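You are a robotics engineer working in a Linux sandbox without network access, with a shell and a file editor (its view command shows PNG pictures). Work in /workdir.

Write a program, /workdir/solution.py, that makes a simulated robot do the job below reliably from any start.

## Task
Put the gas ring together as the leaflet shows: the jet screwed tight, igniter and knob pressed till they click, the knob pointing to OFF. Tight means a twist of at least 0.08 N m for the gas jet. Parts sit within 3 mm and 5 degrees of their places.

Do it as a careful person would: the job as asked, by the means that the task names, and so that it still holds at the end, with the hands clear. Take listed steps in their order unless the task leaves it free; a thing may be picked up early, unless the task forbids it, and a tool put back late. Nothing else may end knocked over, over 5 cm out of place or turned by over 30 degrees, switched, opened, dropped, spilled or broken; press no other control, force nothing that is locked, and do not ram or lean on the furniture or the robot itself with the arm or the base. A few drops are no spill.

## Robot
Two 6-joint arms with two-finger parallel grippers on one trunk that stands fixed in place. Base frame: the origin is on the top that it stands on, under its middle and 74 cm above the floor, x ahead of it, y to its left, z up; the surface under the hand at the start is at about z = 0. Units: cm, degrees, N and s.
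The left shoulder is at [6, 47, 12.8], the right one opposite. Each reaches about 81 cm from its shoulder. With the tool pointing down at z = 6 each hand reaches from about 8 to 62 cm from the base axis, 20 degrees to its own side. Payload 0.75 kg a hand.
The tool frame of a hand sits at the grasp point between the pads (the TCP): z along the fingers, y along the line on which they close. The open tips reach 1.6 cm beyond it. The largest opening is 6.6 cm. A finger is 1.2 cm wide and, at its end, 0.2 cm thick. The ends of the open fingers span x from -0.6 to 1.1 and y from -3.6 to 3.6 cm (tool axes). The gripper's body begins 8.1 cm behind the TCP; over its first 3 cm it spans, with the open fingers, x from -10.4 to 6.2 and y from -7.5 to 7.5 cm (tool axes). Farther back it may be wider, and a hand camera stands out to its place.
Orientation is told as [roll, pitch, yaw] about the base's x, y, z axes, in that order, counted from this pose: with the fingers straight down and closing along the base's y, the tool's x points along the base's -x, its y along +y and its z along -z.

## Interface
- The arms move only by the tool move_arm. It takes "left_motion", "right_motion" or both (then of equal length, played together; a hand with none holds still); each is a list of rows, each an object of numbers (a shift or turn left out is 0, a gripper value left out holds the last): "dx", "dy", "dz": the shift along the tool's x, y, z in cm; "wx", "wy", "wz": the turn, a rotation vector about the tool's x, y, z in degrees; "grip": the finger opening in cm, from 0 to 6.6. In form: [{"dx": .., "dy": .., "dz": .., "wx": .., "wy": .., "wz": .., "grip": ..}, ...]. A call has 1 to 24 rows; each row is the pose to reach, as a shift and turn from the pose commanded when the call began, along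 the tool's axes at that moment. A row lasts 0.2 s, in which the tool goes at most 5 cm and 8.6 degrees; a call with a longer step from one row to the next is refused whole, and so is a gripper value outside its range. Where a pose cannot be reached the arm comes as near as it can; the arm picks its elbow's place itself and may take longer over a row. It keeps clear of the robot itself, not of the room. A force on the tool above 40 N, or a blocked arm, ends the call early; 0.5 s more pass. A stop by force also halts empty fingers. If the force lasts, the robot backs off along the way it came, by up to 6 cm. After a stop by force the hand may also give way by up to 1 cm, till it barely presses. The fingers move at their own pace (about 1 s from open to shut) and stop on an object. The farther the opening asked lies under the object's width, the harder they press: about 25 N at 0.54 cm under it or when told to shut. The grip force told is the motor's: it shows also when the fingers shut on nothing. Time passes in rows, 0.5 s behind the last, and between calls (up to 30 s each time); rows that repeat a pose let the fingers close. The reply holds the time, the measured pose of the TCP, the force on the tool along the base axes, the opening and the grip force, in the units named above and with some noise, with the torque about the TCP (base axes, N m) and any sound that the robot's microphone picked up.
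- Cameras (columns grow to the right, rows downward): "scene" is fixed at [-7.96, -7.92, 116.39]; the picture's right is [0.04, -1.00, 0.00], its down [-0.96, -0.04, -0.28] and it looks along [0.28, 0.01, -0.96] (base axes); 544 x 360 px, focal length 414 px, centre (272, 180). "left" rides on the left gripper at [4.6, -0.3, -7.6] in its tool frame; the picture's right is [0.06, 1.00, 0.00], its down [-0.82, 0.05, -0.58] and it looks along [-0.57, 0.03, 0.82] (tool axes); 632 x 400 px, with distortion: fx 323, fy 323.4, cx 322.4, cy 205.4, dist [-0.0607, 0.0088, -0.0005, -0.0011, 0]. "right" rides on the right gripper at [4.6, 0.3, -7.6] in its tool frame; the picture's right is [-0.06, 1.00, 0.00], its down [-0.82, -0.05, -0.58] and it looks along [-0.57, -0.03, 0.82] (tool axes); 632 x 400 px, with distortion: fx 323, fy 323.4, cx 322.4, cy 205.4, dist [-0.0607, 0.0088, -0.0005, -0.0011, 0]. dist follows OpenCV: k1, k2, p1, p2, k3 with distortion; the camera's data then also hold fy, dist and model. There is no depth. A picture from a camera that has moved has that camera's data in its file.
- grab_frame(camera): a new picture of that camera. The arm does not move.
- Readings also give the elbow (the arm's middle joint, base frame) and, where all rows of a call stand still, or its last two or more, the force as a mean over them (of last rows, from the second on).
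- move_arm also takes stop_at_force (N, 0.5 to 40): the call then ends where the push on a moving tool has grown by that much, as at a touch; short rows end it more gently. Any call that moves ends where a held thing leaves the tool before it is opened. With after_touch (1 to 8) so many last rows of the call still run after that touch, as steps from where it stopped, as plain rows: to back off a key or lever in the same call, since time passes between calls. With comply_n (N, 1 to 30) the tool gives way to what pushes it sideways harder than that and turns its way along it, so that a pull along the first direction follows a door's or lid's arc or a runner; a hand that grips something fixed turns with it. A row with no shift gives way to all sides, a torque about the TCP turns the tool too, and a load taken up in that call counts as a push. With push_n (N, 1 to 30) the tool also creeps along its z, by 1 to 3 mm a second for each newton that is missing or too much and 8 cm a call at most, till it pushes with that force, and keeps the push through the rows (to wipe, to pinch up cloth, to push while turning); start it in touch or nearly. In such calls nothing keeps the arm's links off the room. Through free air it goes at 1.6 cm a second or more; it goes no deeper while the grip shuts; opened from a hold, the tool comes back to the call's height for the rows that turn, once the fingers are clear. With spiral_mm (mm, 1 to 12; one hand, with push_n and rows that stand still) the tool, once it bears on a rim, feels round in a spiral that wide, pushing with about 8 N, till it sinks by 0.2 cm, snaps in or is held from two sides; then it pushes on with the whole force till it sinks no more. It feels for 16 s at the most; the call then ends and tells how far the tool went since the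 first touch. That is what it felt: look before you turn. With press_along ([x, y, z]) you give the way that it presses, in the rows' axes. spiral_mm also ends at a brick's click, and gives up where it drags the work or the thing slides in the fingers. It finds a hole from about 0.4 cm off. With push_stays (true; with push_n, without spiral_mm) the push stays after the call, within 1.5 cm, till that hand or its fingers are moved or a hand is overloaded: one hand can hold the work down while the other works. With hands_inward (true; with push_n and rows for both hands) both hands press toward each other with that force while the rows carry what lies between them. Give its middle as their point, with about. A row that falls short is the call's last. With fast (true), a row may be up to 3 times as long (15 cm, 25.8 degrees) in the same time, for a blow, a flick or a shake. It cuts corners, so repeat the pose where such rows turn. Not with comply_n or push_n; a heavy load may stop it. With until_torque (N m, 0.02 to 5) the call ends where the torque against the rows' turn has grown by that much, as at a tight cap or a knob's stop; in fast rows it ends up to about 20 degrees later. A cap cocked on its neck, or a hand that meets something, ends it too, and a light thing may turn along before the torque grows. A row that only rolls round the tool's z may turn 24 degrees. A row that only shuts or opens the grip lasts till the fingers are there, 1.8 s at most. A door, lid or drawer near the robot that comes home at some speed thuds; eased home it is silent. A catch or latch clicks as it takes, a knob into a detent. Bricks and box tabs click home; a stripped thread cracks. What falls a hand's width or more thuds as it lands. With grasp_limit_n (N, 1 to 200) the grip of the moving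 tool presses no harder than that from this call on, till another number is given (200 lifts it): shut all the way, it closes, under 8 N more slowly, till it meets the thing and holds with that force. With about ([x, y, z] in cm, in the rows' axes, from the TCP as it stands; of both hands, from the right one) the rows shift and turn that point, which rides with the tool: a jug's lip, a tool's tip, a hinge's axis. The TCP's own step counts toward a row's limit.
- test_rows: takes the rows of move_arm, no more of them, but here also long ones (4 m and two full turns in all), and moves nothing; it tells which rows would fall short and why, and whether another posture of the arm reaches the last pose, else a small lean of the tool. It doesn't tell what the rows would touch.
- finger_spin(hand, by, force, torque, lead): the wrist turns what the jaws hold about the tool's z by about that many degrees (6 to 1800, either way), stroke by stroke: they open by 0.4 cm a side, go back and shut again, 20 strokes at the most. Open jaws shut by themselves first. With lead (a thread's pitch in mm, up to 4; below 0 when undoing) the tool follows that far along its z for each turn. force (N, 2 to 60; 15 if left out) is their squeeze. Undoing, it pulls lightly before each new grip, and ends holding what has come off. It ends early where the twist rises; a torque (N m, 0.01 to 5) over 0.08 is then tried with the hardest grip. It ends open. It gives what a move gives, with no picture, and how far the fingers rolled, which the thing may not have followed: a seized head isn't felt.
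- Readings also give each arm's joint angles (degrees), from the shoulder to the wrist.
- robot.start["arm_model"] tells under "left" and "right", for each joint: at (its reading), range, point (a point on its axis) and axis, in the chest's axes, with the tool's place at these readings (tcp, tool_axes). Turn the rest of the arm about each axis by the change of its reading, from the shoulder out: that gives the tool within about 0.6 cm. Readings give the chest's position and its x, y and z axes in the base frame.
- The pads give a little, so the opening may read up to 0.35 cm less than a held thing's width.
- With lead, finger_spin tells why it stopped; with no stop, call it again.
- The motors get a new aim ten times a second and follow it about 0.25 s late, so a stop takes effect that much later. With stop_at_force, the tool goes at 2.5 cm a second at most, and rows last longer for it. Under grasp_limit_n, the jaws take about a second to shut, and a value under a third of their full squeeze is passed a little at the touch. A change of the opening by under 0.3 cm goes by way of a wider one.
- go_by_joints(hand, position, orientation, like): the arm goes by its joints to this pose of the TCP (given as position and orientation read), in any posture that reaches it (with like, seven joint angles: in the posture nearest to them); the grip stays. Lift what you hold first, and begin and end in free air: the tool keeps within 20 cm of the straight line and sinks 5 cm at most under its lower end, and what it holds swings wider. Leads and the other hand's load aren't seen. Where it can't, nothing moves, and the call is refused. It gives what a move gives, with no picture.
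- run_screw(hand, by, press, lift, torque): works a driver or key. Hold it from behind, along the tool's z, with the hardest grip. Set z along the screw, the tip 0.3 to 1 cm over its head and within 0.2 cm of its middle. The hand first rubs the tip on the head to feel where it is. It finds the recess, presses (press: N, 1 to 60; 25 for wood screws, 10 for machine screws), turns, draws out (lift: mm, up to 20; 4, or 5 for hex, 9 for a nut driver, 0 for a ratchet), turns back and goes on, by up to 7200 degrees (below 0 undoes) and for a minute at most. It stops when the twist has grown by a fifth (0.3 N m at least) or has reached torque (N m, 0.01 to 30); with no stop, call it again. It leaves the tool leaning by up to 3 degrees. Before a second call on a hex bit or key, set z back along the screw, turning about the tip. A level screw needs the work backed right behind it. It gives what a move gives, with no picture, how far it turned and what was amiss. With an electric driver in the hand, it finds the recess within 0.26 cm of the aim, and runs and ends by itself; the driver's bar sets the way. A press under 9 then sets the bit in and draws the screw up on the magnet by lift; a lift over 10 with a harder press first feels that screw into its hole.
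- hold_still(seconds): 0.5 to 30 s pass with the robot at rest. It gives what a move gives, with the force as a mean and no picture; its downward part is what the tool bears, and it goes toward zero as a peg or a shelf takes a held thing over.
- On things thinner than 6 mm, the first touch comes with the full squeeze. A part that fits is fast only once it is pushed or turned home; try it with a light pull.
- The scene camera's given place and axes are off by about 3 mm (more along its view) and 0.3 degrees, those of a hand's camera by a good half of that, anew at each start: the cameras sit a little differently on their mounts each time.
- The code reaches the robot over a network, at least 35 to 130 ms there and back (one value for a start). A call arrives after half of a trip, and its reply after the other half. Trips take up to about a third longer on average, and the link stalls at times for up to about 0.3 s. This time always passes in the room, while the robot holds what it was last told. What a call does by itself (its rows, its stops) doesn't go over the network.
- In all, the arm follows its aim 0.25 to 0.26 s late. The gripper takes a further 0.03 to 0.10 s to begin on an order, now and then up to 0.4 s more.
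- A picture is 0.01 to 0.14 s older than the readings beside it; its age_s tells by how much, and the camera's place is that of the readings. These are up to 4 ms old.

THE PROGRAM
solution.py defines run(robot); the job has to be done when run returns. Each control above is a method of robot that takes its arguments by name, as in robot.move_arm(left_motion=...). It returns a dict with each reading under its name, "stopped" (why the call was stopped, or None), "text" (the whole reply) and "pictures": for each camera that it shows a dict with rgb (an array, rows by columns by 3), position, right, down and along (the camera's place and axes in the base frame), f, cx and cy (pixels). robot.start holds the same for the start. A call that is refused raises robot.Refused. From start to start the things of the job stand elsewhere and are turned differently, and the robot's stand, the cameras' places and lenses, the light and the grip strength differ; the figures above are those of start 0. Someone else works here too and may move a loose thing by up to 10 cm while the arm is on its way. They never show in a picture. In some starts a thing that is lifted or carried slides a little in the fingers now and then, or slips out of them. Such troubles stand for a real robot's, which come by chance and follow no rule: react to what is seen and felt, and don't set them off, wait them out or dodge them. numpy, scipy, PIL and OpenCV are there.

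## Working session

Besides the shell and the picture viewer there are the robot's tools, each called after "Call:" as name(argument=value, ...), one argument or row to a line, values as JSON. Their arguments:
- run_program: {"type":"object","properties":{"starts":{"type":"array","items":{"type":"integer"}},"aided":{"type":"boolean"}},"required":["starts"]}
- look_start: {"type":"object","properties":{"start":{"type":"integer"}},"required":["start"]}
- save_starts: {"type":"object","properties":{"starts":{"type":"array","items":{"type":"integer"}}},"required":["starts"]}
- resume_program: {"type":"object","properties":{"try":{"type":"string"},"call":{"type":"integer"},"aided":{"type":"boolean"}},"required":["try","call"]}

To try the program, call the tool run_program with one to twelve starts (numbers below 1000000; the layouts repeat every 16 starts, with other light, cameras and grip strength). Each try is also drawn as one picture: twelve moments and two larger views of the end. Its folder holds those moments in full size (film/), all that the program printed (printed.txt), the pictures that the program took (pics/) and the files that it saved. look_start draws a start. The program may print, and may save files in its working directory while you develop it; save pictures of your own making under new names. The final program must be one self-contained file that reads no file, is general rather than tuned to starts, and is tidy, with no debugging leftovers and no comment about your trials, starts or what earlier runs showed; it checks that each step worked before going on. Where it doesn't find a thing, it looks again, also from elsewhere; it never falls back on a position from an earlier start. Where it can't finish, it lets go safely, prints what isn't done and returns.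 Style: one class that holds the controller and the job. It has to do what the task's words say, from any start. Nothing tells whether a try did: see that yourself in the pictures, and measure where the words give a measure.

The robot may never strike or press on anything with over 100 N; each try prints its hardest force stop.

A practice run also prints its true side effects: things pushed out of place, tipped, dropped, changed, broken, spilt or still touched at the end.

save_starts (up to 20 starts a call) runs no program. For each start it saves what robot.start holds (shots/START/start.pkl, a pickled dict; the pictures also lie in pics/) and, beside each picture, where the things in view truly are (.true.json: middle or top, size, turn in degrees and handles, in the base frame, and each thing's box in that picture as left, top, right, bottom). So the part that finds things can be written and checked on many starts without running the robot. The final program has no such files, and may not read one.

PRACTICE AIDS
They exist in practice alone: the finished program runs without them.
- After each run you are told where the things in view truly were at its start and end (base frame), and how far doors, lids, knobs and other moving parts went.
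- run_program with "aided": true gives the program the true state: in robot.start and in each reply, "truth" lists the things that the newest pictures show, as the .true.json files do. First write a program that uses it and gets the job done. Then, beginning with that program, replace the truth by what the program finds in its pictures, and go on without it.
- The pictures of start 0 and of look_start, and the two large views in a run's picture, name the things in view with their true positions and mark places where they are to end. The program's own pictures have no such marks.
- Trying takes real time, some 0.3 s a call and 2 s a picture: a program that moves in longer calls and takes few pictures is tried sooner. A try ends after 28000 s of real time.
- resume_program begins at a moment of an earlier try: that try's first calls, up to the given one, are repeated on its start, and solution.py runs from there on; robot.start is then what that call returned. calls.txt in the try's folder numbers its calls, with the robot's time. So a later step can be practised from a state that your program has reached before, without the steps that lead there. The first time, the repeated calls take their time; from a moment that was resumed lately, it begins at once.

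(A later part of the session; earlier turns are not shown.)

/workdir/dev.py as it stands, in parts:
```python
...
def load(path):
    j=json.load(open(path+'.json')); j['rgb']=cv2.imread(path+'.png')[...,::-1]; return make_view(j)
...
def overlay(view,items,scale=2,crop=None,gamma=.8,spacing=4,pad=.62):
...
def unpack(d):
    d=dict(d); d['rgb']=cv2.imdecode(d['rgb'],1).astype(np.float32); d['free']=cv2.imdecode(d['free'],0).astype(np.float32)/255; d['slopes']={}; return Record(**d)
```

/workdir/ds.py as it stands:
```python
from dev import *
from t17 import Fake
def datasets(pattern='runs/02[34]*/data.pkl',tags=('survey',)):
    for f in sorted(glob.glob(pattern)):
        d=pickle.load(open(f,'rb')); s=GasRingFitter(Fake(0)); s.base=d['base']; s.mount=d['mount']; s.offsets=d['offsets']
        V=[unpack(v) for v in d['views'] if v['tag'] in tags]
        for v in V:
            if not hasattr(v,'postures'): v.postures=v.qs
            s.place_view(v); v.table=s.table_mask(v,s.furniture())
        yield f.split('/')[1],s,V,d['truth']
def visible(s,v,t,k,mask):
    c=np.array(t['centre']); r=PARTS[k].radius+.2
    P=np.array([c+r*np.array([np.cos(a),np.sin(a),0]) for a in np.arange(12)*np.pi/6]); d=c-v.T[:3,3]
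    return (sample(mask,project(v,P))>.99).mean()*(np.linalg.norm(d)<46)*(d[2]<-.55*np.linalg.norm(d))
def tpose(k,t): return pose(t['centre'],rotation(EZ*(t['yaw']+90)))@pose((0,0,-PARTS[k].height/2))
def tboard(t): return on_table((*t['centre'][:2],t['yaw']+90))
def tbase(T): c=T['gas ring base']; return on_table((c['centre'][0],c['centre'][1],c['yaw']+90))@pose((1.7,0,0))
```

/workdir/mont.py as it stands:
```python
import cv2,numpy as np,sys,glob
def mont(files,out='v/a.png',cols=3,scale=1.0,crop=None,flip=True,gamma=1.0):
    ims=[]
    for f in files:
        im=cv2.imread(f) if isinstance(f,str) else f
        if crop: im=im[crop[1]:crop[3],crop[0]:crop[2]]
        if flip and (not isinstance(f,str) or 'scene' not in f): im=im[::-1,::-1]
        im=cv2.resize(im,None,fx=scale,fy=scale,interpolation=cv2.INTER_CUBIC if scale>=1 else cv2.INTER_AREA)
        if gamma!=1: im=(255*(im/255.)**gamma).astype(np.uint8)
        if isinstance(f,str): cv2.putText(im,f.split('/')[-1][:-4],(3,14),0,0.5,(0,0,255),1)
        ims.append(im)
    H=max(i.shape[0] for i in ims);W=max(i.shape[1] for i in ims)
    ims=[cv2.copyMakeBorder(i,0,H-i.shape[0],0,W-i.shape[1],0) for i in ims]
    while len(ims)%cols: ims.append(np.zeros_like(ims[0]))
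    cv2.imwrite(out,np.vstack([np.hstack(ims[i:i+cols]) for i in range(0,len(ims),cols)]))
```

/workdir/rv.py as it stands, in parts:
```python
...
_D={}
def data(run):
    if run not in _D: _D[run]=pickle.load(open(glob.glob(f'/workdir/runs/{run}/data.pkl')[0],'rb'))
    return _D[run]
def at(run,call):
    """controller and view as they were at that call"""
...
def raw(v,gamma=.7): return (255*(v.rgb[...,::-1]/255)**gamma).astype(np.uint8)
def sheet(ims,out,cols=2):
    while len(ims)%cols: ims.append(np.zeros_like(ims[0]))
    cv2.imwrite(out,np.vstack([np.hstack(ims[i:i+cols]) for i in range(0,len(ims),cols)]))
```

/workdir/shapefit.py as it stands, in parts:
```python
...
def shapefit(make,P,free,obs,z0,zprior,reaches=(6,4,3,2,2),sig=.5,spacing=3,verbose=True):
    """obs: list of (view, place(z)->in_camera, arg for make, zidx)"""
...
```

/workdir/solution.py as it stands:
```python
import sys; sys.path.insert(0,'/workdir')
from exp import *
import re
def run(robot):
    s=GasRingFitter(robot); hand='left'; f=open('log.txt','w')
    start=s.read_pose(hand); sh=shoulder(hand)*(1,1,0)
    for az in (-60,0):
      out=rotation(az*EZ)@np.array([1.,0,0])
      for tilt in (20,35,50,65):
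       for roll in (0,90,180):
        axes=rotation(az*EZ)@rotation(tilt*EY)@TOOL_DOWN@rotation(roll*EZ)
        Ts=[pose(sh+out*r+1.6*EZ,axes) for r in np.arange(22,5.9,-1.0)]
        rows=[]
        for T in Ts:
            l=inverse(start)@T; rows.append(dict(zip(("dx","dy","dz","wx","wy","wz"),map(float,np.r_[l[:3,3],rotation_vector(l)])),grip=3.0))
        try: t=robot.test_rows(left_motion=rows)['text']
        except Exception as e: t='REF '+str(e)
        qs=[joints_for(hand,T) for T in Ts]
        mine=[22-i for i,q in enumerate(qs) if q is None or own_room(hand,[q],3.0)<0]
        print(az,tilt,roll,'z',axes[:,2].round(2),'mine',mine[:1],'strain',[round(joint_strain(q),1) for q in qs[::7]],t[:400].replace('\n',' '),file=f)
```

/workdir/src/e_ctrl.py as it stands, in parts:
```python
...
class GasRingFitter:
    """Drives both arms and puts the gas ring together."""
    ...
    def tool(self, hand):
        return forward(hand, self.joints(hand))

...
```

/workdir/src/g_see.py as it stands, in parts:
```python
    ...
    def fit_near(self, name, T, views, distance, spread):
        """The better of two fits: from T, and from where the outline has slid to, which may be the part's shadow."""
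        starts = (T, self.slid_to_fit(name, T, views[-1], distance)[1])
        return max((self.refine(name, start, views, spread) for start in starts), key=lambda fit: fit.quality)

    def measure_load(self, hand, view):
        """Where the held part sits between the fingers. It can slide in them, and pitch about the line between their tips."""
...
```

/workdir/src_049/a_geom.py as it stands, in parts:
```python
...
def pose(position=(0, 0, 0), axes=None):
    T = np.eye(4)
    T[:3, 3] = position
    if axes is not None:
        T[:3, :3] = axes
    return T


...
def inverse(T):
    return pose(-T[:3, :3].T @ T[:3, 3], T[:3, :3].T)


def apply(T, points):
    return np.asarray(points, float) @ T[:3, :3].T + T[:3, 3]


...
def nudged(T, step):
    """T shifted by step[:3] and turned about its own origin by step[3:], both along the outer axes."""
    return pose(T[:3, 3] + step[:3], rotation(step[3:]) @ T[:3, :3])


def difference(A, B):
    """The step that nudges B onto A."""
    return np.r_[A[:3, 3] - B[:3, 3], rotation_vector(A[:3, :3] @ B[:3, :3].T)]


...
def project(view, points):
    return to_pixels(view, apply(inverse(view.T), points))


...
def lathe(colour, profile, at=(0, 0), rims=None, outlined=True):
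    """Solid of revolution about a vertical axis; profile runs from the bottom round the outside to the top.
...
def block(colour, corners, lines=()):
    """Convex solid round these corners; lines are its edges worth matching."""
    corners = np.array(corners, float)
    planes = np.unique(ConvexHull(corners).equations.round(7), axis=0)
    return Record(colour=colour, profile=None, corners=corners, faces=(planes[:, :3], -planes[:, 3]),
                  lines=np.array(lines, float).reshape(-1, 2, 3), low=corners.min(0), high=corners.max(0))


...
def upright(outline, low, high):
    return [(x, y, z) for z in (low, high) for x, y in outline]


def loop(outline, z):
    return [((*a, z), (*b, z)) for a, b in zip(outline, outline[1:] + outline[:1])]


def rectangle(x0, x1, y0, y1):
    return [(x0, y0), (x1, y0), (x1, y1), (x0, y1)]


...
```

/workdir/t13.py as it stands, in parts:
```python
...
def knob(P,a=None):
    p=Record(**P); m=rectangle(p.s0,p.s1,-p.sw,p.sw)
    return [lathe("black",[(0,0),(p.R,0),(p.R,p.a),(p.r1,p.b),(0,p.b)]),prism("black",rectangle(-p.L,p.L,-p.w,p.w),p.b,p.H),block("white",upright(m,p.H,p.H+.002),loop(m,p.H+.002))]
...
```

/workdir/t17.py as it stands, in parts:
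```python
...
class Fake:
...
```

```bash
cd /workdir && cut -c1-290 runs/051_start7/log.txt | awk 'NR%1==0' | head -24;  awk '/CHECKPOINT.*control knob/{f=1} f' runs/050_start261/log.txt | cut -c1-140 | tail -n +76; cp final_049.py solution.py
```

```text
-60 20 0 z [-0.17  0.3  -0.94] mine [12] strain [0.0, 0.0, 0.0] left hand would fall short: row 12, 13, 14, 15, 16, 17 (row 12: the arm would meet the robot's body; short by 0.7 cm and 0.0 degrees; no clear posture reaches the last pose from here)
-60 20 90 z [-0.17  0.3  -0.94] mine [13] strain [0.1, 0.1, 0.1] left hand would fall short: row 9, 10, 11, 12, 13, 14, 15, 16, 17 (row 9: the arm would meet the robot's body; short by 1.2 cm and 0.0 degrees; no clear posture reaches the last pose from here)
-60 20 180 z [-0.17  0.3  -0.94] mine [11] strain [inf, inf, inf] left hand would fall short: row 1, 2, 3, 4, 5, 6, 7, 8, 9, 10, 11, 12, 13, 14, 15, 16, 17 (row 1: joint 6 at its end (1 is at the shoulder); short by 1.2 cm and 4.0 degrees; no clear posture reaches the last pose from here)
-60 35 0 z [-0.29  0.5  -0.82] mine [12] strain [0.0, 0.0, 0.0] left hand would fall short: row 12, 13, 14, 15, 16, 17 (row 12: the arm would meet the robot's body; short by 0.4 cm and 0.0 degrees; no clear posture reaches the last pose from here)
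-60 35 90 z [-0.29  0.5  -0.82] mine [13] strain [0.1, 0.1, 0.1] left hand would fall short: row 9, 10, 11, 12, 13, 14, 15, 16, 17 (row 9: the arm would meet the robot's body; short by 0.6 cm and 0.0 degrees; no clear posture reaches the last pose from here)
-60 35 180 z [-0.29  0.5  -0.82] mine [11] strain [inf, inf, inf] left hand would fall short: row 1, 2, 3, 4, 5, 6, 7, 8, 9, 10, 11, 12, 13, 14, 15, 16, 17 (row 1: joint 6 at its end (1 is at the shoulder); short by 1.3 cm and 5.0 degrees; no clear posture reaches the last pose from here)
-60 50 0 z [-0.38  0.66 -0.64] mine [12] strain [0.0, 0.0, 0.0] left hand would fall short: row 13, 14, 15, 16, 17 (row 13: the arm would meet the robot's body; short by 1.0 cm and 0.0 degrees; no clear posture reaches the last pose from here)
-60 50 90 z [-0.38  0.66 -0.64] mine [13] strain [0.1, 0.1, 0.1] left hand would fall short: row 9, 10, 11, 12, 13, 14, 15, 16, 17 (row 9: the arm would meet the robot's body; short by 0.5 cm and 0.0 degrees; no clear posture reaches the last pose from here)
-60 50 180 z [-0.38  0.66 -0.64] mine [12] strain [inf, inf, inf] left hand would fall short: row 1, 2, 3, 4, 5, 6, 7, 8, 9, 10, 11, 12, 13, 14, 15, 16, 17 (row 1: joint 6 at its end (1 is at the shoulder); short by 1.3 cm and 5.0 degrees; no clear posture reaches the last pose from here)
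-60 65 0 z [-0.45  0.78 -0.42] mine [12] strain [0.0, 0.0, 0.0] left hand would fall short: row 13, 14, 15, 16, 17 (row 13: the arm would meet the robot's body; short by 0.6 cm and 0.0 degrees; no clear posture reaches the last pose from here)
-60 65 90 z [-0.45  0.78 -0.42] mine [13] strain [0.1, 0.1, 0.1] left hand would fall short: row 10, 11, 12, 13, 14, 15, 16, 17 (row 10: the arm would meet the robot's body; short by 1.0 cm and 0.0 degrees; no clear posture reaches the last pose from here)
-60 65 180 z [-0.45  0.78 -0.42] mine [12] strain [inf, inf, inf] left hand would fall short: row 1, 2, 3, 4, 5, 6, 7, 8, 9, 10, 11, 12, 13, 14, 15, 16, 17 (row 1: joint 6 at its end (1 is at the shoulder); short by 1.3 cm and 5.0 degrees; no clear posture reaches the last pose from here)
0 20 0 z [-0.34  0.   -0.94] mine [12] strain [0.0, 0.0, 0.0] left hand would fall short: row 12, 13, 14, 15, 16, 17 (row 12: the arm would meet the robot's body; short by 0.7 cm and 0.0 degrees; no clear posture reaches the last pose from here)
0 20 90 z [-0.34  0.   -0.94] mine [13] strain [0.1, 0.1, 0.1] left hand would fall short: row 9, 10, 11, 12, 13, 14, 15, 16, 17 (row 9: the arm would meet the robot's body; short by 1.1 cm and 0.0 degrees; no clear posture reaches the last pose from here)
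0 20 180 z [-0.34  0.   -0.94] mine [11] strain [inf, inf, inf] left hand would fall short: row 1, 2, 3, 4, 5, 6, 7, 8, 9, 10, 11, 12, 13, 14, 15, 16, 17 (row 1: joint 6 at its end (1 is at the shoulder); short by 1.0 cm and 6.0 degrees; no clear posture reaches the last pose from here)
0 35 0 z [-0.57  0.   -0.82] mine [12] strain [0.0, 0.0, 0.0] left hand would fall short: row 12, 13, 14, 15, 16, 17 (row 12: the arm would meet the robot's body; short by 0.4 cm and 0.0 degrees; no clear posture reaches the last pose from here)
0 35 90 z [-0.57  0.   -0.82] mine [13] strain [0.1, 0.1, 0.1] left hand would fall short: row 10, 11, 12, 13, 14, 15, 16, 17 (row 10: the arm would meet the robot's body; short by 1.2 cm and 0.0 degrees; no clear posture reaches the last pose from here)
0 35 180 z [-0.57  0.   -0.82] mine [11] strain [inf, inf, inf] left hand would fall short: row 1, 2, 3, 4, 5, 6, 7, 8, 9, 10, 11, 12, 13, 14, 15, 16, 17 (row 1: joint 6 at its end (1 is at the shoulder); short by 1.0 cm and 6.0 degrees; no clear posture reaches the last pose from here)
0 50 0 z [-0.77  0.   -0.64] mine [12] strain [0.0, 0.0, 0.0] left hand would fall short: row 13, 14, 15, 16, 17 (row 13: the arm would meet the robot's body; short by 1.0 cm and 0.0 degrees; no clear posture reaches the last pose from here)
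0 50 90 z [-0.77  0.   -0.64] mine [13] strain [0.1, 0.1, 0.1] left hand would fall short: row 10, 11, 12, 13, 14, 15, 16, 17 (row 10: the arm would meet the robot's body; short by 1.1 cm and 0.0 degrees; no clear posture reaches the last pose from here)
0 50 180 z [-0.77  0.   -0.64] mine [12] strain [inf, inf, inf] left hand would fall short: row 1, 2, 3, 4, 5, 6, 7, 8, 9, 10, 11, 12, 13, 14, 15, 16, 17 (row 1: joint 6 at its end (1 is at the shoulder); short by 1.1 cm and 6.0 degrees; no clear posture reaches the last pose from here)
0 65 0 z [-0.91  0.   -0.42] mine [12] strain [0.0, 0.0, 0.0] left hand would fall short: row 13, 14, 15, 16, 17 (row 13: the arm would meet the robot's body; short by 0.6 cm and 0.0 degrees; no clear posture reaches the last pose from here)
0 65 90 z [-0.91  0.   -0.42] mine [13] strain [0.1, 0.1, 0.1] left hand would fall short: row 10, 11, 12, 13, 14, 15, 16, 17 (row 10: the arm would meet the robot's body; short by 0.6 cm and 0.0 degrees; no clear posture reaches the last pose from here)
0 65 180 z [-0.91  0.   -0.42] mine [12] strain [inf, inf, inf] left hand would fall short: row 1, 2, 3, 4, 5, 6, 7, 8, 9, 10, 11, 12, 13, 14, 15, 16, 17 (row 1: joint 6 at its end (1 is at the shoulder); short by 1.0 cm and 6.0 degrees; no clear posture reaches the last pose from here)
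  load q0.72 s0.83 [0.23 0.00 -0.10 -0.37 -6.86 2.24]  #618 F[0.40 -0.70 -1.70] w1.28
  load q0.68 s0.74 [-0.00 0.01 0.00 -0.41 0.98 6.44]  #620 F[0.10 -0.60 0.50] w1.26
     base [-0.06 0.34 -0.12 -0.13 -0.17 -0.54]
      SEEN [0.07 -0.47 3.89] y-5.9 t1.1 
  load q0.69 s0.81 [0.01 0.01 -0.02 -0.07 -1.49 0.31]  #629 F[0.00 -2.30 -0.30] w1.27
     base [-0.12 -0.14 -0.02 -0.11 -0.09 -0.75]
      SEEN [0.09 -0.03 1.84] y0.3 t1.8 
  lined up [0.03 -0.01 1.74 0.19 -0.24 0.05] #635 F[1.40 -3.00 -1.10] w1.27
  lowered 0.36 [-0.03 -0.10 0.36 -0.44 0.12 -0.16] #639 F[-0.60 1.60 7.80] w1.26 
    #640 t=920.1 ['the left tool went since the first touch: [0.03, -0.01, -0.18]', 'heard: snap', 'stopped in row 2 (left hand): it sank an
  SPIRAL [0.04 -0.01 -0.18 0.57 0.26 0.08] #640 F[0.20 0.00 -1.00] w1.26 
  press_home True #640 F[0.20 0.00 -1.00] w1.26
     base [0.00 -0.04 -0.01 -0.13 -0.06 0.01]
INSPECT control knob #644 q0.83 SEEN [0.01 0.02 0.14] y-0.9 t1.0  True
     base [0.07 0.11 -0.02 0.00 -0.21 0.09]
INSPECT burner cover #648 q0.49 SEEN [0.09 0.13 0.07] y-149.9 t0.6  True
located burner cover #648 [35.67 5.50 8.12] 
     base [0.09 0.02 0.01 0.15 -0.11 -0.01]
INSPECT pan support #652 q0.81 SEEN [-0.02 0.00 0.02] y0.1 t0.2  True
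located pan support #652 [35.64 5.38 6.14] 
END t=938 real=1715 calls 653 cpu=112 mem=270 8
```

```bash
cd /workdir; cat > t87.py <<'E'
from rv import *
run='050_start261'; k=KNOB
ims=[]
for c in (441,448,464,466,487,629):
    s,v=at(run,c); f=s.measure_load(v.hand,v); print(c,f.quality)
    ims.append(overlay(v,[(PARTS[k].solids,f.T)],crop=400,pad=.8))
a=np.hstack(ims[:3]); b=np.hstack(ims[3:])
row=[]
for c in (530,620):
    s,v=at(run,c); row.append(cv2.resize(overlay(v,[(BASE,s.base)],scale=1),(600,400)))
cv2.imwrite('v/a.png',np.vstack([a,b,np.hstack(row)]))
E
python t87.py
```

```text
441 0.6429471098355152
448 0.7103738707094676
464 0.7314773723295724
466 0.7173044562149733
487 0.6947889926306084
629 0.6878541403382318
```

View /workdir/v/a.png

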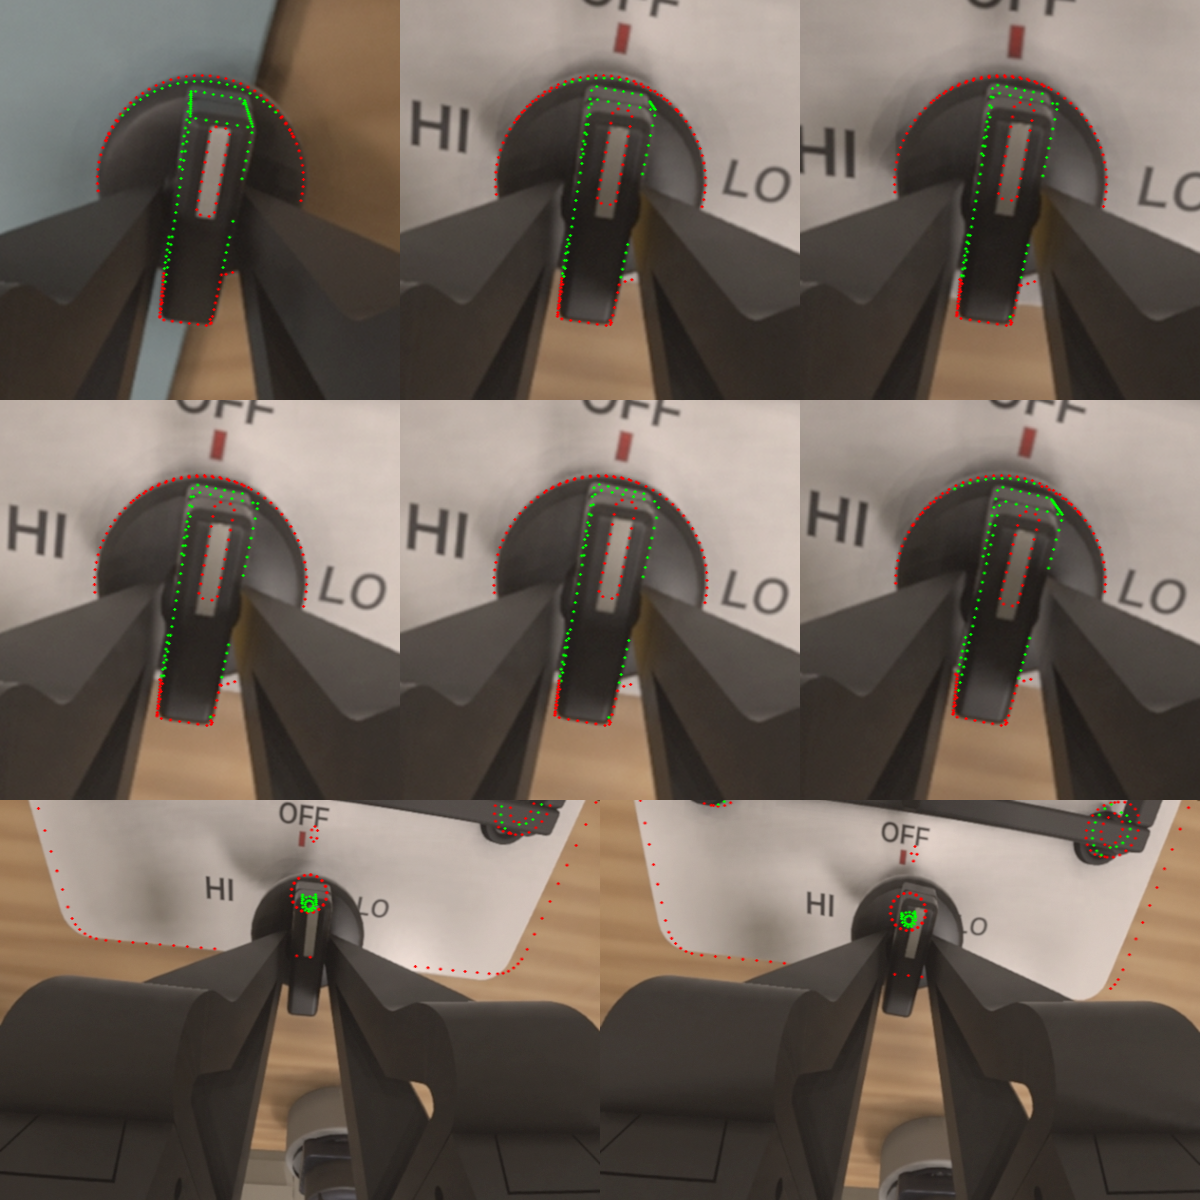

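```bash
cd /workdir && for d in runs/050_* runs/049_* runs/048_* runs/044_*; do printf "%s " ${d:5}; awk '/CHECKPOINT.*control knob/{f=1} f' $d/log.txt | tr -d '[]' | awk '/^approach/{printf "| %s t%s: ",substr($4,1,1),$6} /load q/{printf "%.0f,%.0f,%.0f ",$7,$8,$9} /lowered/{printf "L%s ",$2} /SPIRAL/{printf "SP "} /press_home/{printf "%s ",substr($2,1,1)} /INSPECT control/{printf "I%s ",$10} END{print ""}' | cut -c1-170; done; cat shapefit.py | head -40; grep -n "def visible_edges" -A62 src/a_geom.py
```

```text
050_start256 | l t25: -0,-0,-0 0,0,0 -0,-0,0 0,0,-0 L0.12 T Iy-4.6 Iy-5.6 Iy-5.7 | r t0: 1,0,-5 -0,-0,-0 0,-0,-0 L0.08 T Iy0.2 
050_start257 | l t40: -0,-0,-0 -1,0,-0 L0.66 | l t-10: -0,-1,0 0,-1,5 1,0,1 L0.00 T Iy-0.7 
050_start258 | l t5: -1,-4,2 1,3,1 0,-0,0 L1.13 SP T Iy0.2 
050_start259 | l t-10: -0,-1,-3 -1,2,-1 -0,-0,-0 L1.10 SP T Iy-0.9 
050_start260 | l t10: -0,-2,3 -0,-0,0 0,-0,0 L0.06 T Iy0.1 
050_start261 | l t0: 0,-0,5 -0,-5,0 0,-1,0 L0.28 SP F 0,-2,0 0,-0,0 L0.62 SP F -0,-1,1 -0,-0,0 L0.60 SP F -0,0,1 L0.92 | l t0: -0,-0,2 0,-6,1 0,0,5 L0.81 | l t0: -1,-6,-0 -0,-2,-6 1,0
050_start262 | l t15: 0,-0,-2 1,0,-4 0,0,-0 L0.38 SP T Iy0.5 
050_start263 
049_start227 | l t-5: -0,-2,-2 -0,1,0 -0,0,-0 L0.24 T Iy-0.7 
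049_start239 | l t0: -0,-2,-0 0,2,-0 0,-0,-0 L0.90 SP T Iy-0.3 
049_start240 | l t25: 1,-0,-1 0,0,-0 0,-0,-0 L0.85 SP T Iy0.2 
049_start241 | l t40: -0,0,-0 -0,0,-0 L0.62 | l t-15: -0,-0,-1 -0,-1,0 -0,-1,-0 L1.16 SP T Iy-0.4 
049_start243 | l t-10: -1,-1,-2 -0,1,-0 -0,0,-0 L1.15 SP T Iy-1.5 
049_start246 | l t15: 0,-0,-2 0,0,-1 0,0,-0 L0.02 T Iy0.3 
049_start252 | l t0: -0,-6,1 -0,0,-0 -0,0,0 L0.22 F 0,0,0 -0,-0,0 0,0,0 L0.31 SP T Iy0.9 
049_start255 | l t0: -0,-2,-0 0,2,0 0,0,0 L1.16 SP T Iy-0.8 
048_start221 | l t0: 0,-1,-1 0,0,-0 -0,0,-0 L0.02 T Iy-1.2 
048_start224 | l t25: 1,-0,-2 | l t-15: -0,-3,-1 -0,-1,-0 0,-0,-0 L1.18 SP T Iy-1.2 
048_start225 | l t40: -1,0,1 0,0,-0 L0.65 | l t-15: -0,-0,2 -0,-1,1 0,-0,-0 L1.36 SP F -0,-0,0 0,-0,0 L1.01 SP T Iy-2.3 
048_start227 
048_start231 | l t-10: 0,-1,-0 -0,1,-0 -0,-1,-0 L1.11 SP T Iy-0.2 
048_start232 | l t-5: -0,-1,1 0,0,0 0,-0,0 L0.01 T Iy-1.0 
048_start237 | l t0: 0,-2,0 -0,1,-0 0,-0,0 L0.60 SP T Iy-0.5 
048_start239 
044_start216 | l t-5: -0,1,3 0,-0,0 0,-0,0 0,0,0 L1.28 SP T Iy-1.1 
044_start217 | l t15: 0,0,-2 0,0,-0 0,-0,-0 L0.19 T Iy-0.2 
044_start218 | l t5: -0,-0,-0 0,-1,-1 L0.74 Iy-119.6 | l t5: -1,-1,-1 0,1,1 0,-1,0 L1.21 SP T Iy0.2 
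044_start219 | l t10: 0,2,-3 0,-2,-0 0,-0,-0 L0.07 T Iy-0.1 
044_start220 | l t0: -1,-3,-0 0,2,1 0,-1,0 L0.11 T Iy0.2 
044_start221 
044_start222 | l t15: -1,0,3 | l t10: -1,-2,-1 1,-0,-6 0,-0,-0 L0.06 T Iy0.4 
044_start223 | l t0: -0,-1,-0 -0,0,-0 -0,-2,-0 L1.26 SP T Iy0.1 
from dev import *
def shapefit(make,P,free,obs,z0,zprior,reaches=(6,4,3,2,2),sig=.5,spacing=3,verbose=True):
    """obs: list of (view, place(z)->in_camera, arg for make, zidx)"""
    P=dict(P); P0=dict(P); z=np.array(z0,float); n=len(free)
    for reach in reaches:
        H=np.zeros((n+len(z),)*2); g=np.zeros(n+len(z)); tot=[]
        cache={}
        for view,place,arg,zidx in obs:
            if arg not in cache: cache[arg]=[make(P,arg)]+[make({**P,k:P[k]+1e-4},arg) for k in free]
            S=cache[arg]; C=place(z); eye=inverse(C)[:3,3]
            e=visible_edges(S[0],view,C,spacing)
            if len(e.points)<5: continue
            sp=spacing*max(np.linalg.norm(eye),6)/view.lens[0,0]
            allp=edge_candidates(S[0],eye,sp)[0]
            from scipy.spatial import cKDTree
            idx=cKDTree(allp).query(e.points)[1]
            uv=to_pixels(view,apply(C,e.points)); off,sc=find_edges(view,uv,e,reach)
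            J=np.zeros((len(uv),n+len(z)))
            for i in range(n):
                a=edge_candidates(S[i+1],eye,sp)[0]
                if a.shape==allp.shape and np.abs(a-allp).max()<.01: J[:,i]=np.sum((to_pixels(view,apply(C,a[idx]))-uv)*e.normals,1)/1e-4
            for i in zidx:
                d=np.zeros(len(z)); d[i]=1e-4
                J[:,n+i]=np.sum((to_pixels(view,apply(place(z+d),e.points))-uv)*e.normals,1)/1e-4
            w=sc*trust(e)/(1+(off/(.4*reach))**2)**2/.5**2
            H+=J.T@(J*w[:,None]); g+=J.T@(w*off); tot.append(np.median(np.abs(off[(sc>.1)&(trust(e)==1)])) if np.any((sc>.1)&(trust(e)==1)) else 9)
        r=zprior(z); Jp=np.array([(zprior(z+d)-r)/1e-4 for d in 1e-4*np.eye(len(z))]).T
        H[n:,n:]+=Jp.T@Jp; g[n:]-=Jp.T@r
        H[:n,:n]+=np.eye(n)/sig**2; g[:n]-=np.array([P[k]-P0[k] for k in free])/sig**2
        d=np.linalg.solve(H,g); z+=d[n:]
        for k,v in zip(free,d): P[k]+=v
    sd=np.sqrt(np.diag(np.linalg.inv(H)))
    if verbose: print('med',np.round(tot,2)[:30]); print(', '.join(f'{k}={P[k]:.3f}'+(f'(+-{s:.2f})' if s>.03 else '') for k,s in zip(free,sd)))
    return P,z
249:def visible_edges(solids, view, in_camera, spacing=4.0, hiders=()):
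250-    """Edge points of a thing (pose in_camera) that the view shows, with the picture's normal at each and the
251-    colours on its two sides ("" for a background that is not black). hiders are (solids, pose in the camera) of other things."""
252-    back = inverse(in_camera)
253-    eye = back[:3, 3]
254-    pixel = max(np.linalg.norm(eye), 6.0) / view.lens[0, 0]
255-    points, tangents = edge_candidates(solids, eye, spacing * pixel)
256-    uv = to_pixels(view, apply(in_camera, points))
257-    along = to_pixels(view, apply(in_camera, points + 0.01 * tangents)) - uv
258-    keep = (sample(view.free, uv) > 0.99) & (np.linalg.norm(along, axis=1) > 0.002 / pixel)
259-    points, uv, along = points[keep], uv[keep], unit(along[keep])
260-    normals = np.c_[along[:, 1], -along[:, 0]]
261-    if not len(points):
262-        return Record(points=points, normals=normals, behind=np.array([], str), ahead=np.array([], str), open=np.zeros(0, bool))
263-    rays = camera_rays(view, np.vstack([uv + step * normals for step in (-0.15, 0.15, -1.2, 1.2)]))
264-    depth, which = (v.reshape(4, -1) for v in cast(solids, eye, rays @ back[:3, :3].T))
265-    distance = np.linalg.norm(points - eye, axis=1)
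266-    keep = depth[:2].min(0) > distance - 0.25 - 4 * pixel
267-    keep &= np.abs(depth[:2] - distance).min(0) < 0.35 + 4 * pixel
268-    colours, backdrop = np.array([solid.colour for solid in solids] + [""], object)[which[2:]], np.full((2, len(points)), np.inf)
269-    for other, where in hiders:
270-        frame = inverse(where)
271-        far, met = (v.reshape(2, -1) for v in cast(other, frame[:3, 3], rays[2 * len(points):] @ frame[:3, :3].T))
272-        keep &= far.min(0) > distance
273-        shows = (which[2:] < 0) & (far < backdrop)
274-        colours[shows] = np.array(["black" if solid.colour == "black" else "" for solid in other], object)[met[shows]]
275-        backdrop = np.minimum(far, backdrop)
276-    with np.errstate(invalid="ignore"):
277-        step = ~(np.abs(depth[0] - depth[1]) < 0.3)
278-    return Record(points=points[keep], normals=normals[keep], behind=colours[0, keep], ahead=colours[1, keep],
279-                  open=step[keep])
```

```bash
cd /workdir && cat > t88.py <<'E'
from rv import *
import rv
# collect knob views (held + close) into knob.pkl
out=[]
for run in [os.path.basename(r) for r in sorted(glob.glob('runs/04[3489]_*')+glob.glob('runs/050_*'))]:
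    for p in data(run)['views']:
        st=pickle.loads(p['state']); l=st['load'].get(p['hand'])
        kind='held' if l and l[0]==KNOB else p['tag'].split()[0] if p['tag'].endswith(KNOB) and KNOB in st['places'] else None
        if not kind: continue
        s,v=at(run,p['call']); T=v.tool@l[1] if l else s.places[KNOB]
        q=dict(p); q['truth']=None
        out.append(dict(run=run,call=p['call'],kind=kind,view=q,T=T,mount=data(run)['mount'],offsets=data(run)['offsets']))
    rv._D.clear()
pickle.dump(out,open('knob.pkl','wb')); print(len(out))
E
python t88.py; cat > t89.py <<'E'
from rv import *
K=pickle.load(open('knob.pkl','rb')); ims=[]
for run,kind,n in (('049_start240','held',1),('050_start261','held',2),('049_start252','held',1),('050_start257','held',1),('049_start243','locate',1),('050_start260','locate',1),('049_start246','approach',1),('050_start262','locate',0)):
    o=[o for o in K if o['run']==run and o['kind']==kind][n]; v=unpack(o['view'])
    c=project(v,apply(o['T'],[(0,0,1.2)]))[0]; r=2.3*323/np.linalg.norm(v.T[:3,3]-apply(o['T'],(0,0,1.2)))
    M=np.array([[220/r,0,220-c[0]*220/r],[0,220/r,220-c[1]*220/r]])
    ims.append(cv2.warpAffine(raw(v,.55),M,(440,440),flags=cv2.INTER_CUBIC))
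sheet(ims,'v/a.png',4)
E
python t89.py; grep -n "^def lathe" -A50 src/a_geom.py | head -120
```

```text
436
150:def lathe(colour, profile, at=(0, 0), rims=None, outlined=True):
151-    """Solid of revolution about a vertical axis; profile runs from the bottom round the outside to the top.
152-    rims lists the profile's corners that make edges worth matching (all, if left out)."""
153-    profile = np.array(profile, float)
154-    rims = [i for i in (range(len(profile)) if rims is None else rims) if profile[i, 0] > 0]
155-    at, (radius, top), bottom = np.array([at[0], at[1], 0.0]), profile.max(0), profile[:, 1].min()
156-    return Record(colour=colour, profile=profile, at=at, rims=rims, outlined=outlined, faces=None,
157-                  low=at + (-radius, -radius, bottom), high=at + (radius, radius, top))
158-
159-
160-def block(colour, corners, lines=()):
161-    """Convex solid round these corners; lines are its edges worth matching."""
162-    corners = np.array(corners, float)
163-    planes = np.unique(ConvexHull(corners).equations.round(7), axis=0)
164-    return Record(colour=colour, profile=None, corners=corners, faces=(planes[:, :3], -planes[:, 3]),
165-                  lines=np.array(lines, float).reshape(-1, 2, 3), low=corners.min(0), high=corners.max(0))
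166-
167-
168-def prism(colour, outline, low, high, T=np.eye(4)):
169-    """Block over a convex outline, with all its edges, at the pose T."""
170-    lines = loop(outline, low) + loop(outline, high) + [((*p, low), (*p, high)) for p in outline]
171-    return block(colour, apply(T, upright(outline, low, high)), apply(T, lines))
172-
173-
174-def upright(outline, low, high):
175-    return [(x, y, z) for z in (low, high) for x, y in outline]
176-
177-
178-def loop(outline, z):
179-    return [((*a, z), (*b, z)) for a, b in zip(outline, outline[1:] + outline[:1])]
180-
181-
182-def rectangle(x0, x1, y0, y1):
183-    return [(x0, y0), (x1, y0), (x1, y1), (x0, y1)]
184-
185-
186-def circle(radius, z, count=16):
187-    angles = np.linspace(0, 2 * np.pi, count, endpoint=False)
188-    return np.c_[radius * np.cos(angles), radius * np.sin(angles), np.full(count, z)]
189-
190-
191-def cast(solids, origin, rays):
192-    """Distance to the first surface along each ray, and the number of the solid met (-1 for none)."""
193-    nearest, which = np.full(len(rays), np.inf), np.full(len(rays), -1)
194-    with np.errstate(all="ignore"):
195-        for number, solid in enumerate(solids):
196-            if solid.faces is not None:
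197-                normals, offsets = solid.faces
198-                speed = rays @ normals.T
199-                t = (offsets - normals @ origin) / speed
200-                enter, leave = np.where(speed < 0, t, -np.inf).max(1), np.where(speed > 0, t, np.inf).min(1)
```

View /workdir/v/a.png

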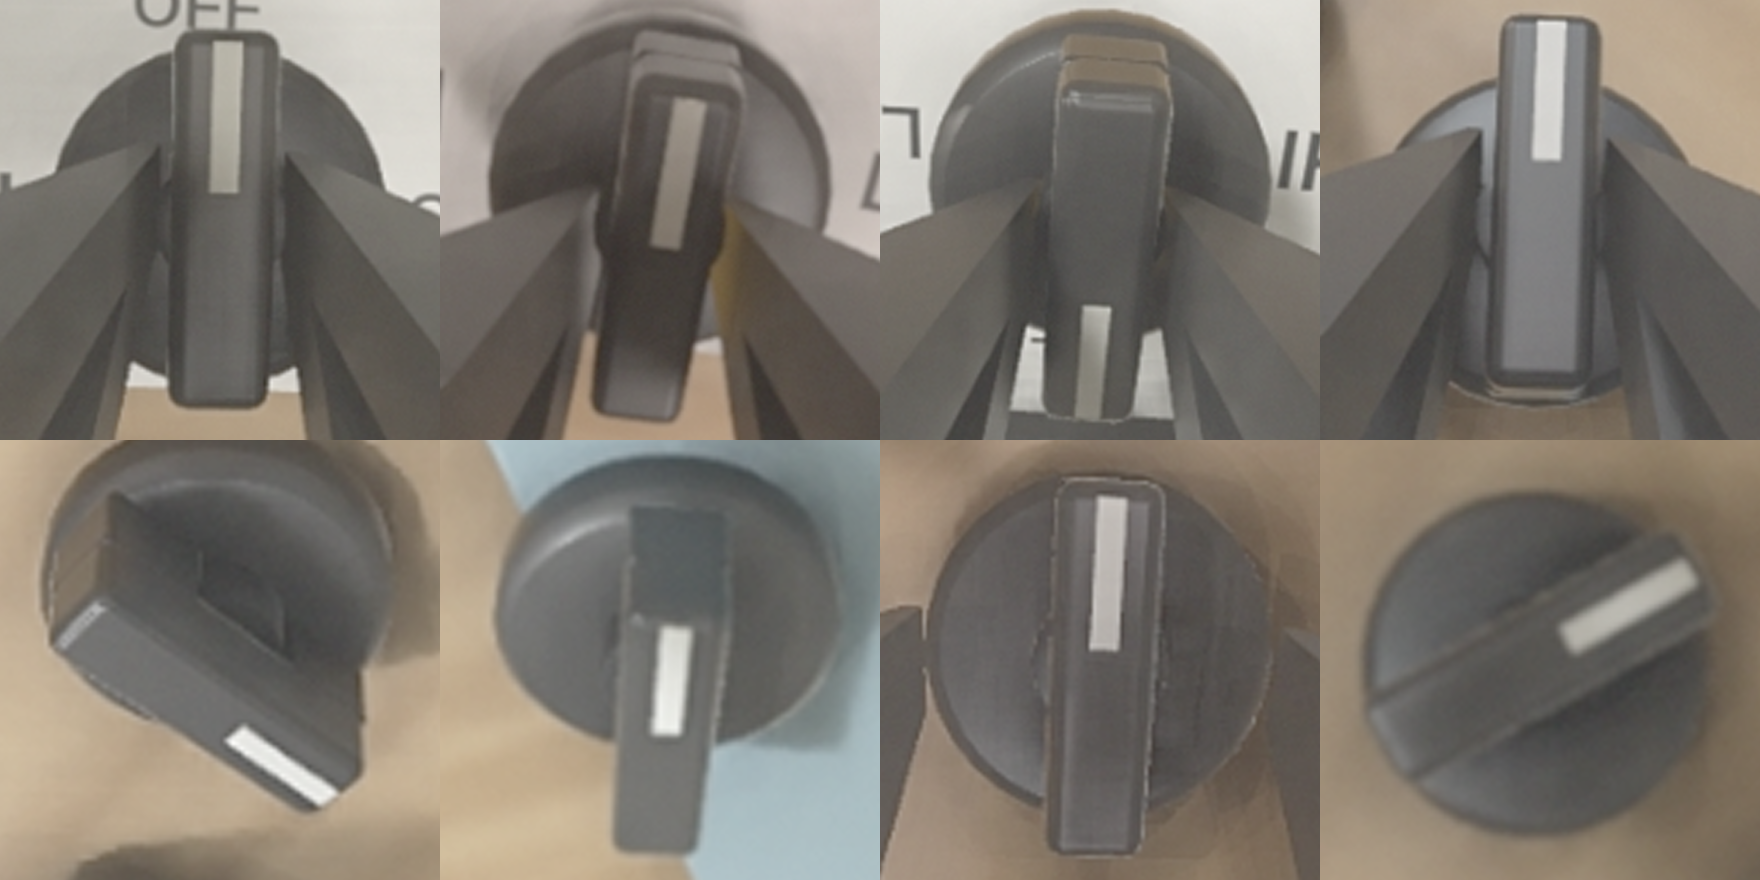

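```bash
cd /workdir && sed -n 225,248p src/a_geom.py; cat > t90.py <<'E'
from rv import *
from shapefit import shapefit
K=pickle.load(open('knob.pkl','rb'))
def make(P,arg=None):
    L,W,c,H=P['L'],P['W'],P['c'],P['H']; cz=P['cz']
    def ring(l,w): return [(l,w-c),(l-c,w),(c-l,w),(-l,w-c),(-l,c-w),(c-l,-w),(l-c,-w),(l,c-w)]
    wall,top=ring(L,W),rectangle(c-L,L-c,c-W,W-c)
    ridge=block('black',upright(wall,P['h1'],H-cz)+upright(top,H,H),loop(wall,H-cz)+loop(top,H)+[((*p,P['h1']),(*p,H-cz)) for p in wall])
    pt=rectangle(P['x0'],P['x1'],-P['pw'],P['pw'])
    return [lathe('black',[(0,0),(P['r0'],0),(P['r0'],P['h0']),(P['r1'],P['h1']),(0,P['h1'])],rims=[1,2]),
            lathe("black", [(0, 0.66), (0.7, 0.66), (0.7, 1.55), (0, 1.55)], rims=[], outlined=False),
            ridge,block('white',upright(pt,H,H+.002),loop(pt,H+.002))]
P=dict(L=1.76,W=.45,c=.1,cz=.1,H=2.3,x0=.3,x1=1.66,pw=.137,r0=1.885,h0=.46,r1=1.76,h1=.66)
if __name__=='__main__':
    s=GasRingFitter(Fake(0)); s.places={}; s.hiders=lambda *a:[]
    PARTS[KNOB].solids=make(P); obs=[]; pri=[]; first={}
    for i,o in enumerate(K):
        if int(o['run'][9:])%2!=int(sys.argv[1]): continue
        v=unpack(o['view']); prev=K[i-1]
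        if o['kind']=='held':
            if prev['kind']!='held': first=dict(it=inverse(v.tool)@o['T'],n=0)
            first['n']+=1
            if first['n']>2: continue
            T=v.tool@first['it']
        elif o['kind']=='approach' or o['kind']=='locate' and K[min(i+1,len(K)-1)]['kind']!='held':
            j=next((j for j in range(i,min(i+5,len(K))) if K[j]['kind']=='approach' and K[j-1]['kind']=='approach' and K[j]['run']==o['run']),None)
            if j is None or j==i: continue
            T=K[j]['T']
        else: continue
        f=s.fit_near(KNOB,T,[v],0.3,(.15,.15,.1,.5,.5,4))
        if f.quality<.5: continue
        n=len(obs); C=inverse(v.T); M=pose((0,0,1.2)); start=T@M
        obs.append((v,(lambda z,n=n,C=C,start=start: C@nudged(start,z[6*n:6*n+6])@inverse(M)),None,range(6*n,6*n+6)))
        pri.append((difference(f.T@M,start),(.15,.15,.12,1.2,1.2,5)))
    z0=np.concatenate([p[0] for p in pri]); sg=np.concatenate([p[1] for p in pri]); print(len(obs))
    P2,z=shapefit(make,P,'L W c cz x0 x1 pw r0 h0 H'.split(),obs,z0,lambda z:z/sg,reaches=(5,4,3,2,2,2),sig=.1,spacing=2.5)
    print(z.reshape(-1,6).mean(0),z.reshape(-1,6).std(0))
E
(python t90.py 0 > /tmp/a0.txt 2>&1 & python t90.py 1 > /tmp/a1.txt 2>&1; wait); cat /tmp/a0.txt /tmp/a1.txt | cut -c1-200
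```

```text
    points, tangents, lines = [], [], []
    for solid in solids:
        if solid.faces is not None:
            lines += list(solid.lines)
            continue
        for r, z in solid.profile[solid.rims]:
            rim = circle(r, z, int(np.clip(2 * np.pi * r / spacing, 12, 90)))
            points.append(solid.at + rim)
            tangents.append(np.cross(EZ, rim) / r)
        o = eye - solid.at
        for (r0, z0), (r1, z1) in zip(solid.profile, np.roll(solid.profile, -1, 0)):
            if solid.outlined and z1 - z0 > 0.25 and r0 + r1 > 0:
                cosine = (r0 + (r1 - r0) / (z1 - z0) * (o[2] - z0)) / max(np.hypot(o[0], o[1]), 1e-6)
                if abs(cosine) < 1:
                    for a in np.arctan2(o[1], o[0]) + np.array([1, -1]) * np.arccos(cosine):
                        way = np.array([np.cos(a), np.sin(a), 0])
                        lines.append((solid.at + r0 * way + z0 * EZ, solid.at + r1 * way + z1 * EZ))
    for a, b in lines:
        count = int(np.clip(np.linalg.norm(b - a) / spacing, 1, 30))
        points.append(a + np.outer((np.arange(count) + 0.5) / count, b - a))
        tangents.append(np.tile(unit(b - a), (count, 1)))
    return np.vstack(points), np.vstack(tangents)


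104
med [0.08 0.15 0.07 0.1  0.08 0.14 0.23 0.16 0.3  0.13 0.14 0.14 0.13 0.15 0.13 0.1  0.18 0.09 0.09 0.08 0.12 0.18 0.16 0.19 0.28 0.05 0.17 0.15 0.14 0.1 ]
L=1.762, W=0.482, c=0.123, cz=0.178, x0=0.294, x1=1.638, pw=0.133, r0=1.893, h0=0.419, H=2.385
[-0.01  0.01 -0.01 -0.09 -0.06  0.33] [0.07 0.05 0.05 0.51 0.86 1.88]
137
med [0.15 0.14 0.21 0.14 0.1  0.1  0.16 0.11 0.1  0.19 0.24 0.24 0.23 0.19 0.21 0.22 0.15 0.08 0.12 0.17 0.17 0.28 0.12 0.17 0.14 0.29 0.11 0.23 0.13 0.07]
L=1.774, W=0.482, c=0.116, cz=0.158, x0=0.298, x1=1.654, pw=0.134, r0=1.892, h0=0.431, H=2.355
[-0.01  0.   -0.    0.02 -0.2   0.2 ] [0.07 0.04 0.06 0.56 0.61 1.75]
```

```bash
cd /workdir && python - <<'E'
import pickle
lay=pickle.load(open('layouts.pkl','rb'))
for n in (2,3):
  for t in (lay[n].values() if isinstance(lay[n],dict) else lay[n]): print(t['name'],t.get('size'),t['centre'][2],t['tilt']) if n==2 else None
E
sed -i "s/^P=dict.*/P=dict(L=1.77,W=.48,c=.12,cz=.17,H=2.4,x0=.297,x1=1.645,pw=.134,r0=1.893,h0=.425,r1=1.76,h1=.66)/; s/'L W c cz x0 x1 pw r0 h0 H'/'L W c cz x0 x1 pw r0 h0'/" t90.py; (python t90.py 0 > /tmp/a0.txt 2>&1 & python t90.py 1 > /tmp/a1.txt 2>&1; wait); cat /tmp/a0.txt /tmp/a1.txt | cut -c1-200 | grep -v med; python - <<'E'
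from dev import *
for k,p in PARTS.items(): print(k,round(p.height,2),round(2*p.radius,2))
E
```

```text
gas ring base [23.0, 27.6, 7.5] 3.8 0
drip bowl [15.2, 15.2, 1.7] 1.9 0
burner body [6.0, 6.0, 3.4] 2.7 0
flame crown [6.0, 6.0, 1.3] 1.3 13
burner cover [6.0, 6.0, 1.4] 0.7 0
pan support [17.5, 17.5, 4.7] 3.4 0
gas jet [1.7, 1.7, 1.7] 0.9 0
igniter [1.0, 1.0, 3.4] 1.7 0
control knob [3.8, 3.8, 2.4] 1.2 0
blue board [25.0, 30.0, 1.0] 0.5 0
leaflet [42.0, 19.3, 26.5] 13.3 0
blue board [25.0, 30.0, 2.0] 1.0 0
104
L=1.761, W=0.484, c=0.119, cz=0.183, x0=0.295, x1=1.638, pw=0.133, r0=1.893, h0=0.424
[-0.01  0.01 -0.02 -0.11 -0.04  0.3 ] [0.07 0.05 0.05 0.55 0.91 1.89]
137
L=1.774, W=0.485, c=0.120, cz=0.174, x0=0.295, x1=1.647, pw=0.134, r0=1.895, h0=0.443
[-0.01 -0.   -0.04 -0.01 -0.26  0.15] [0.07 0.04 0.06 0.62 0.76 1.76]
gas jet 1.66 1.66
drip bowl 1.63 15.18
igniter 3.36 0.98
burner body 3.38 6.0
flame crown 1.22 6.0
burner cover 1.4 5.97
pan support 4.48 17.44
control knob 2.3 3.77
```

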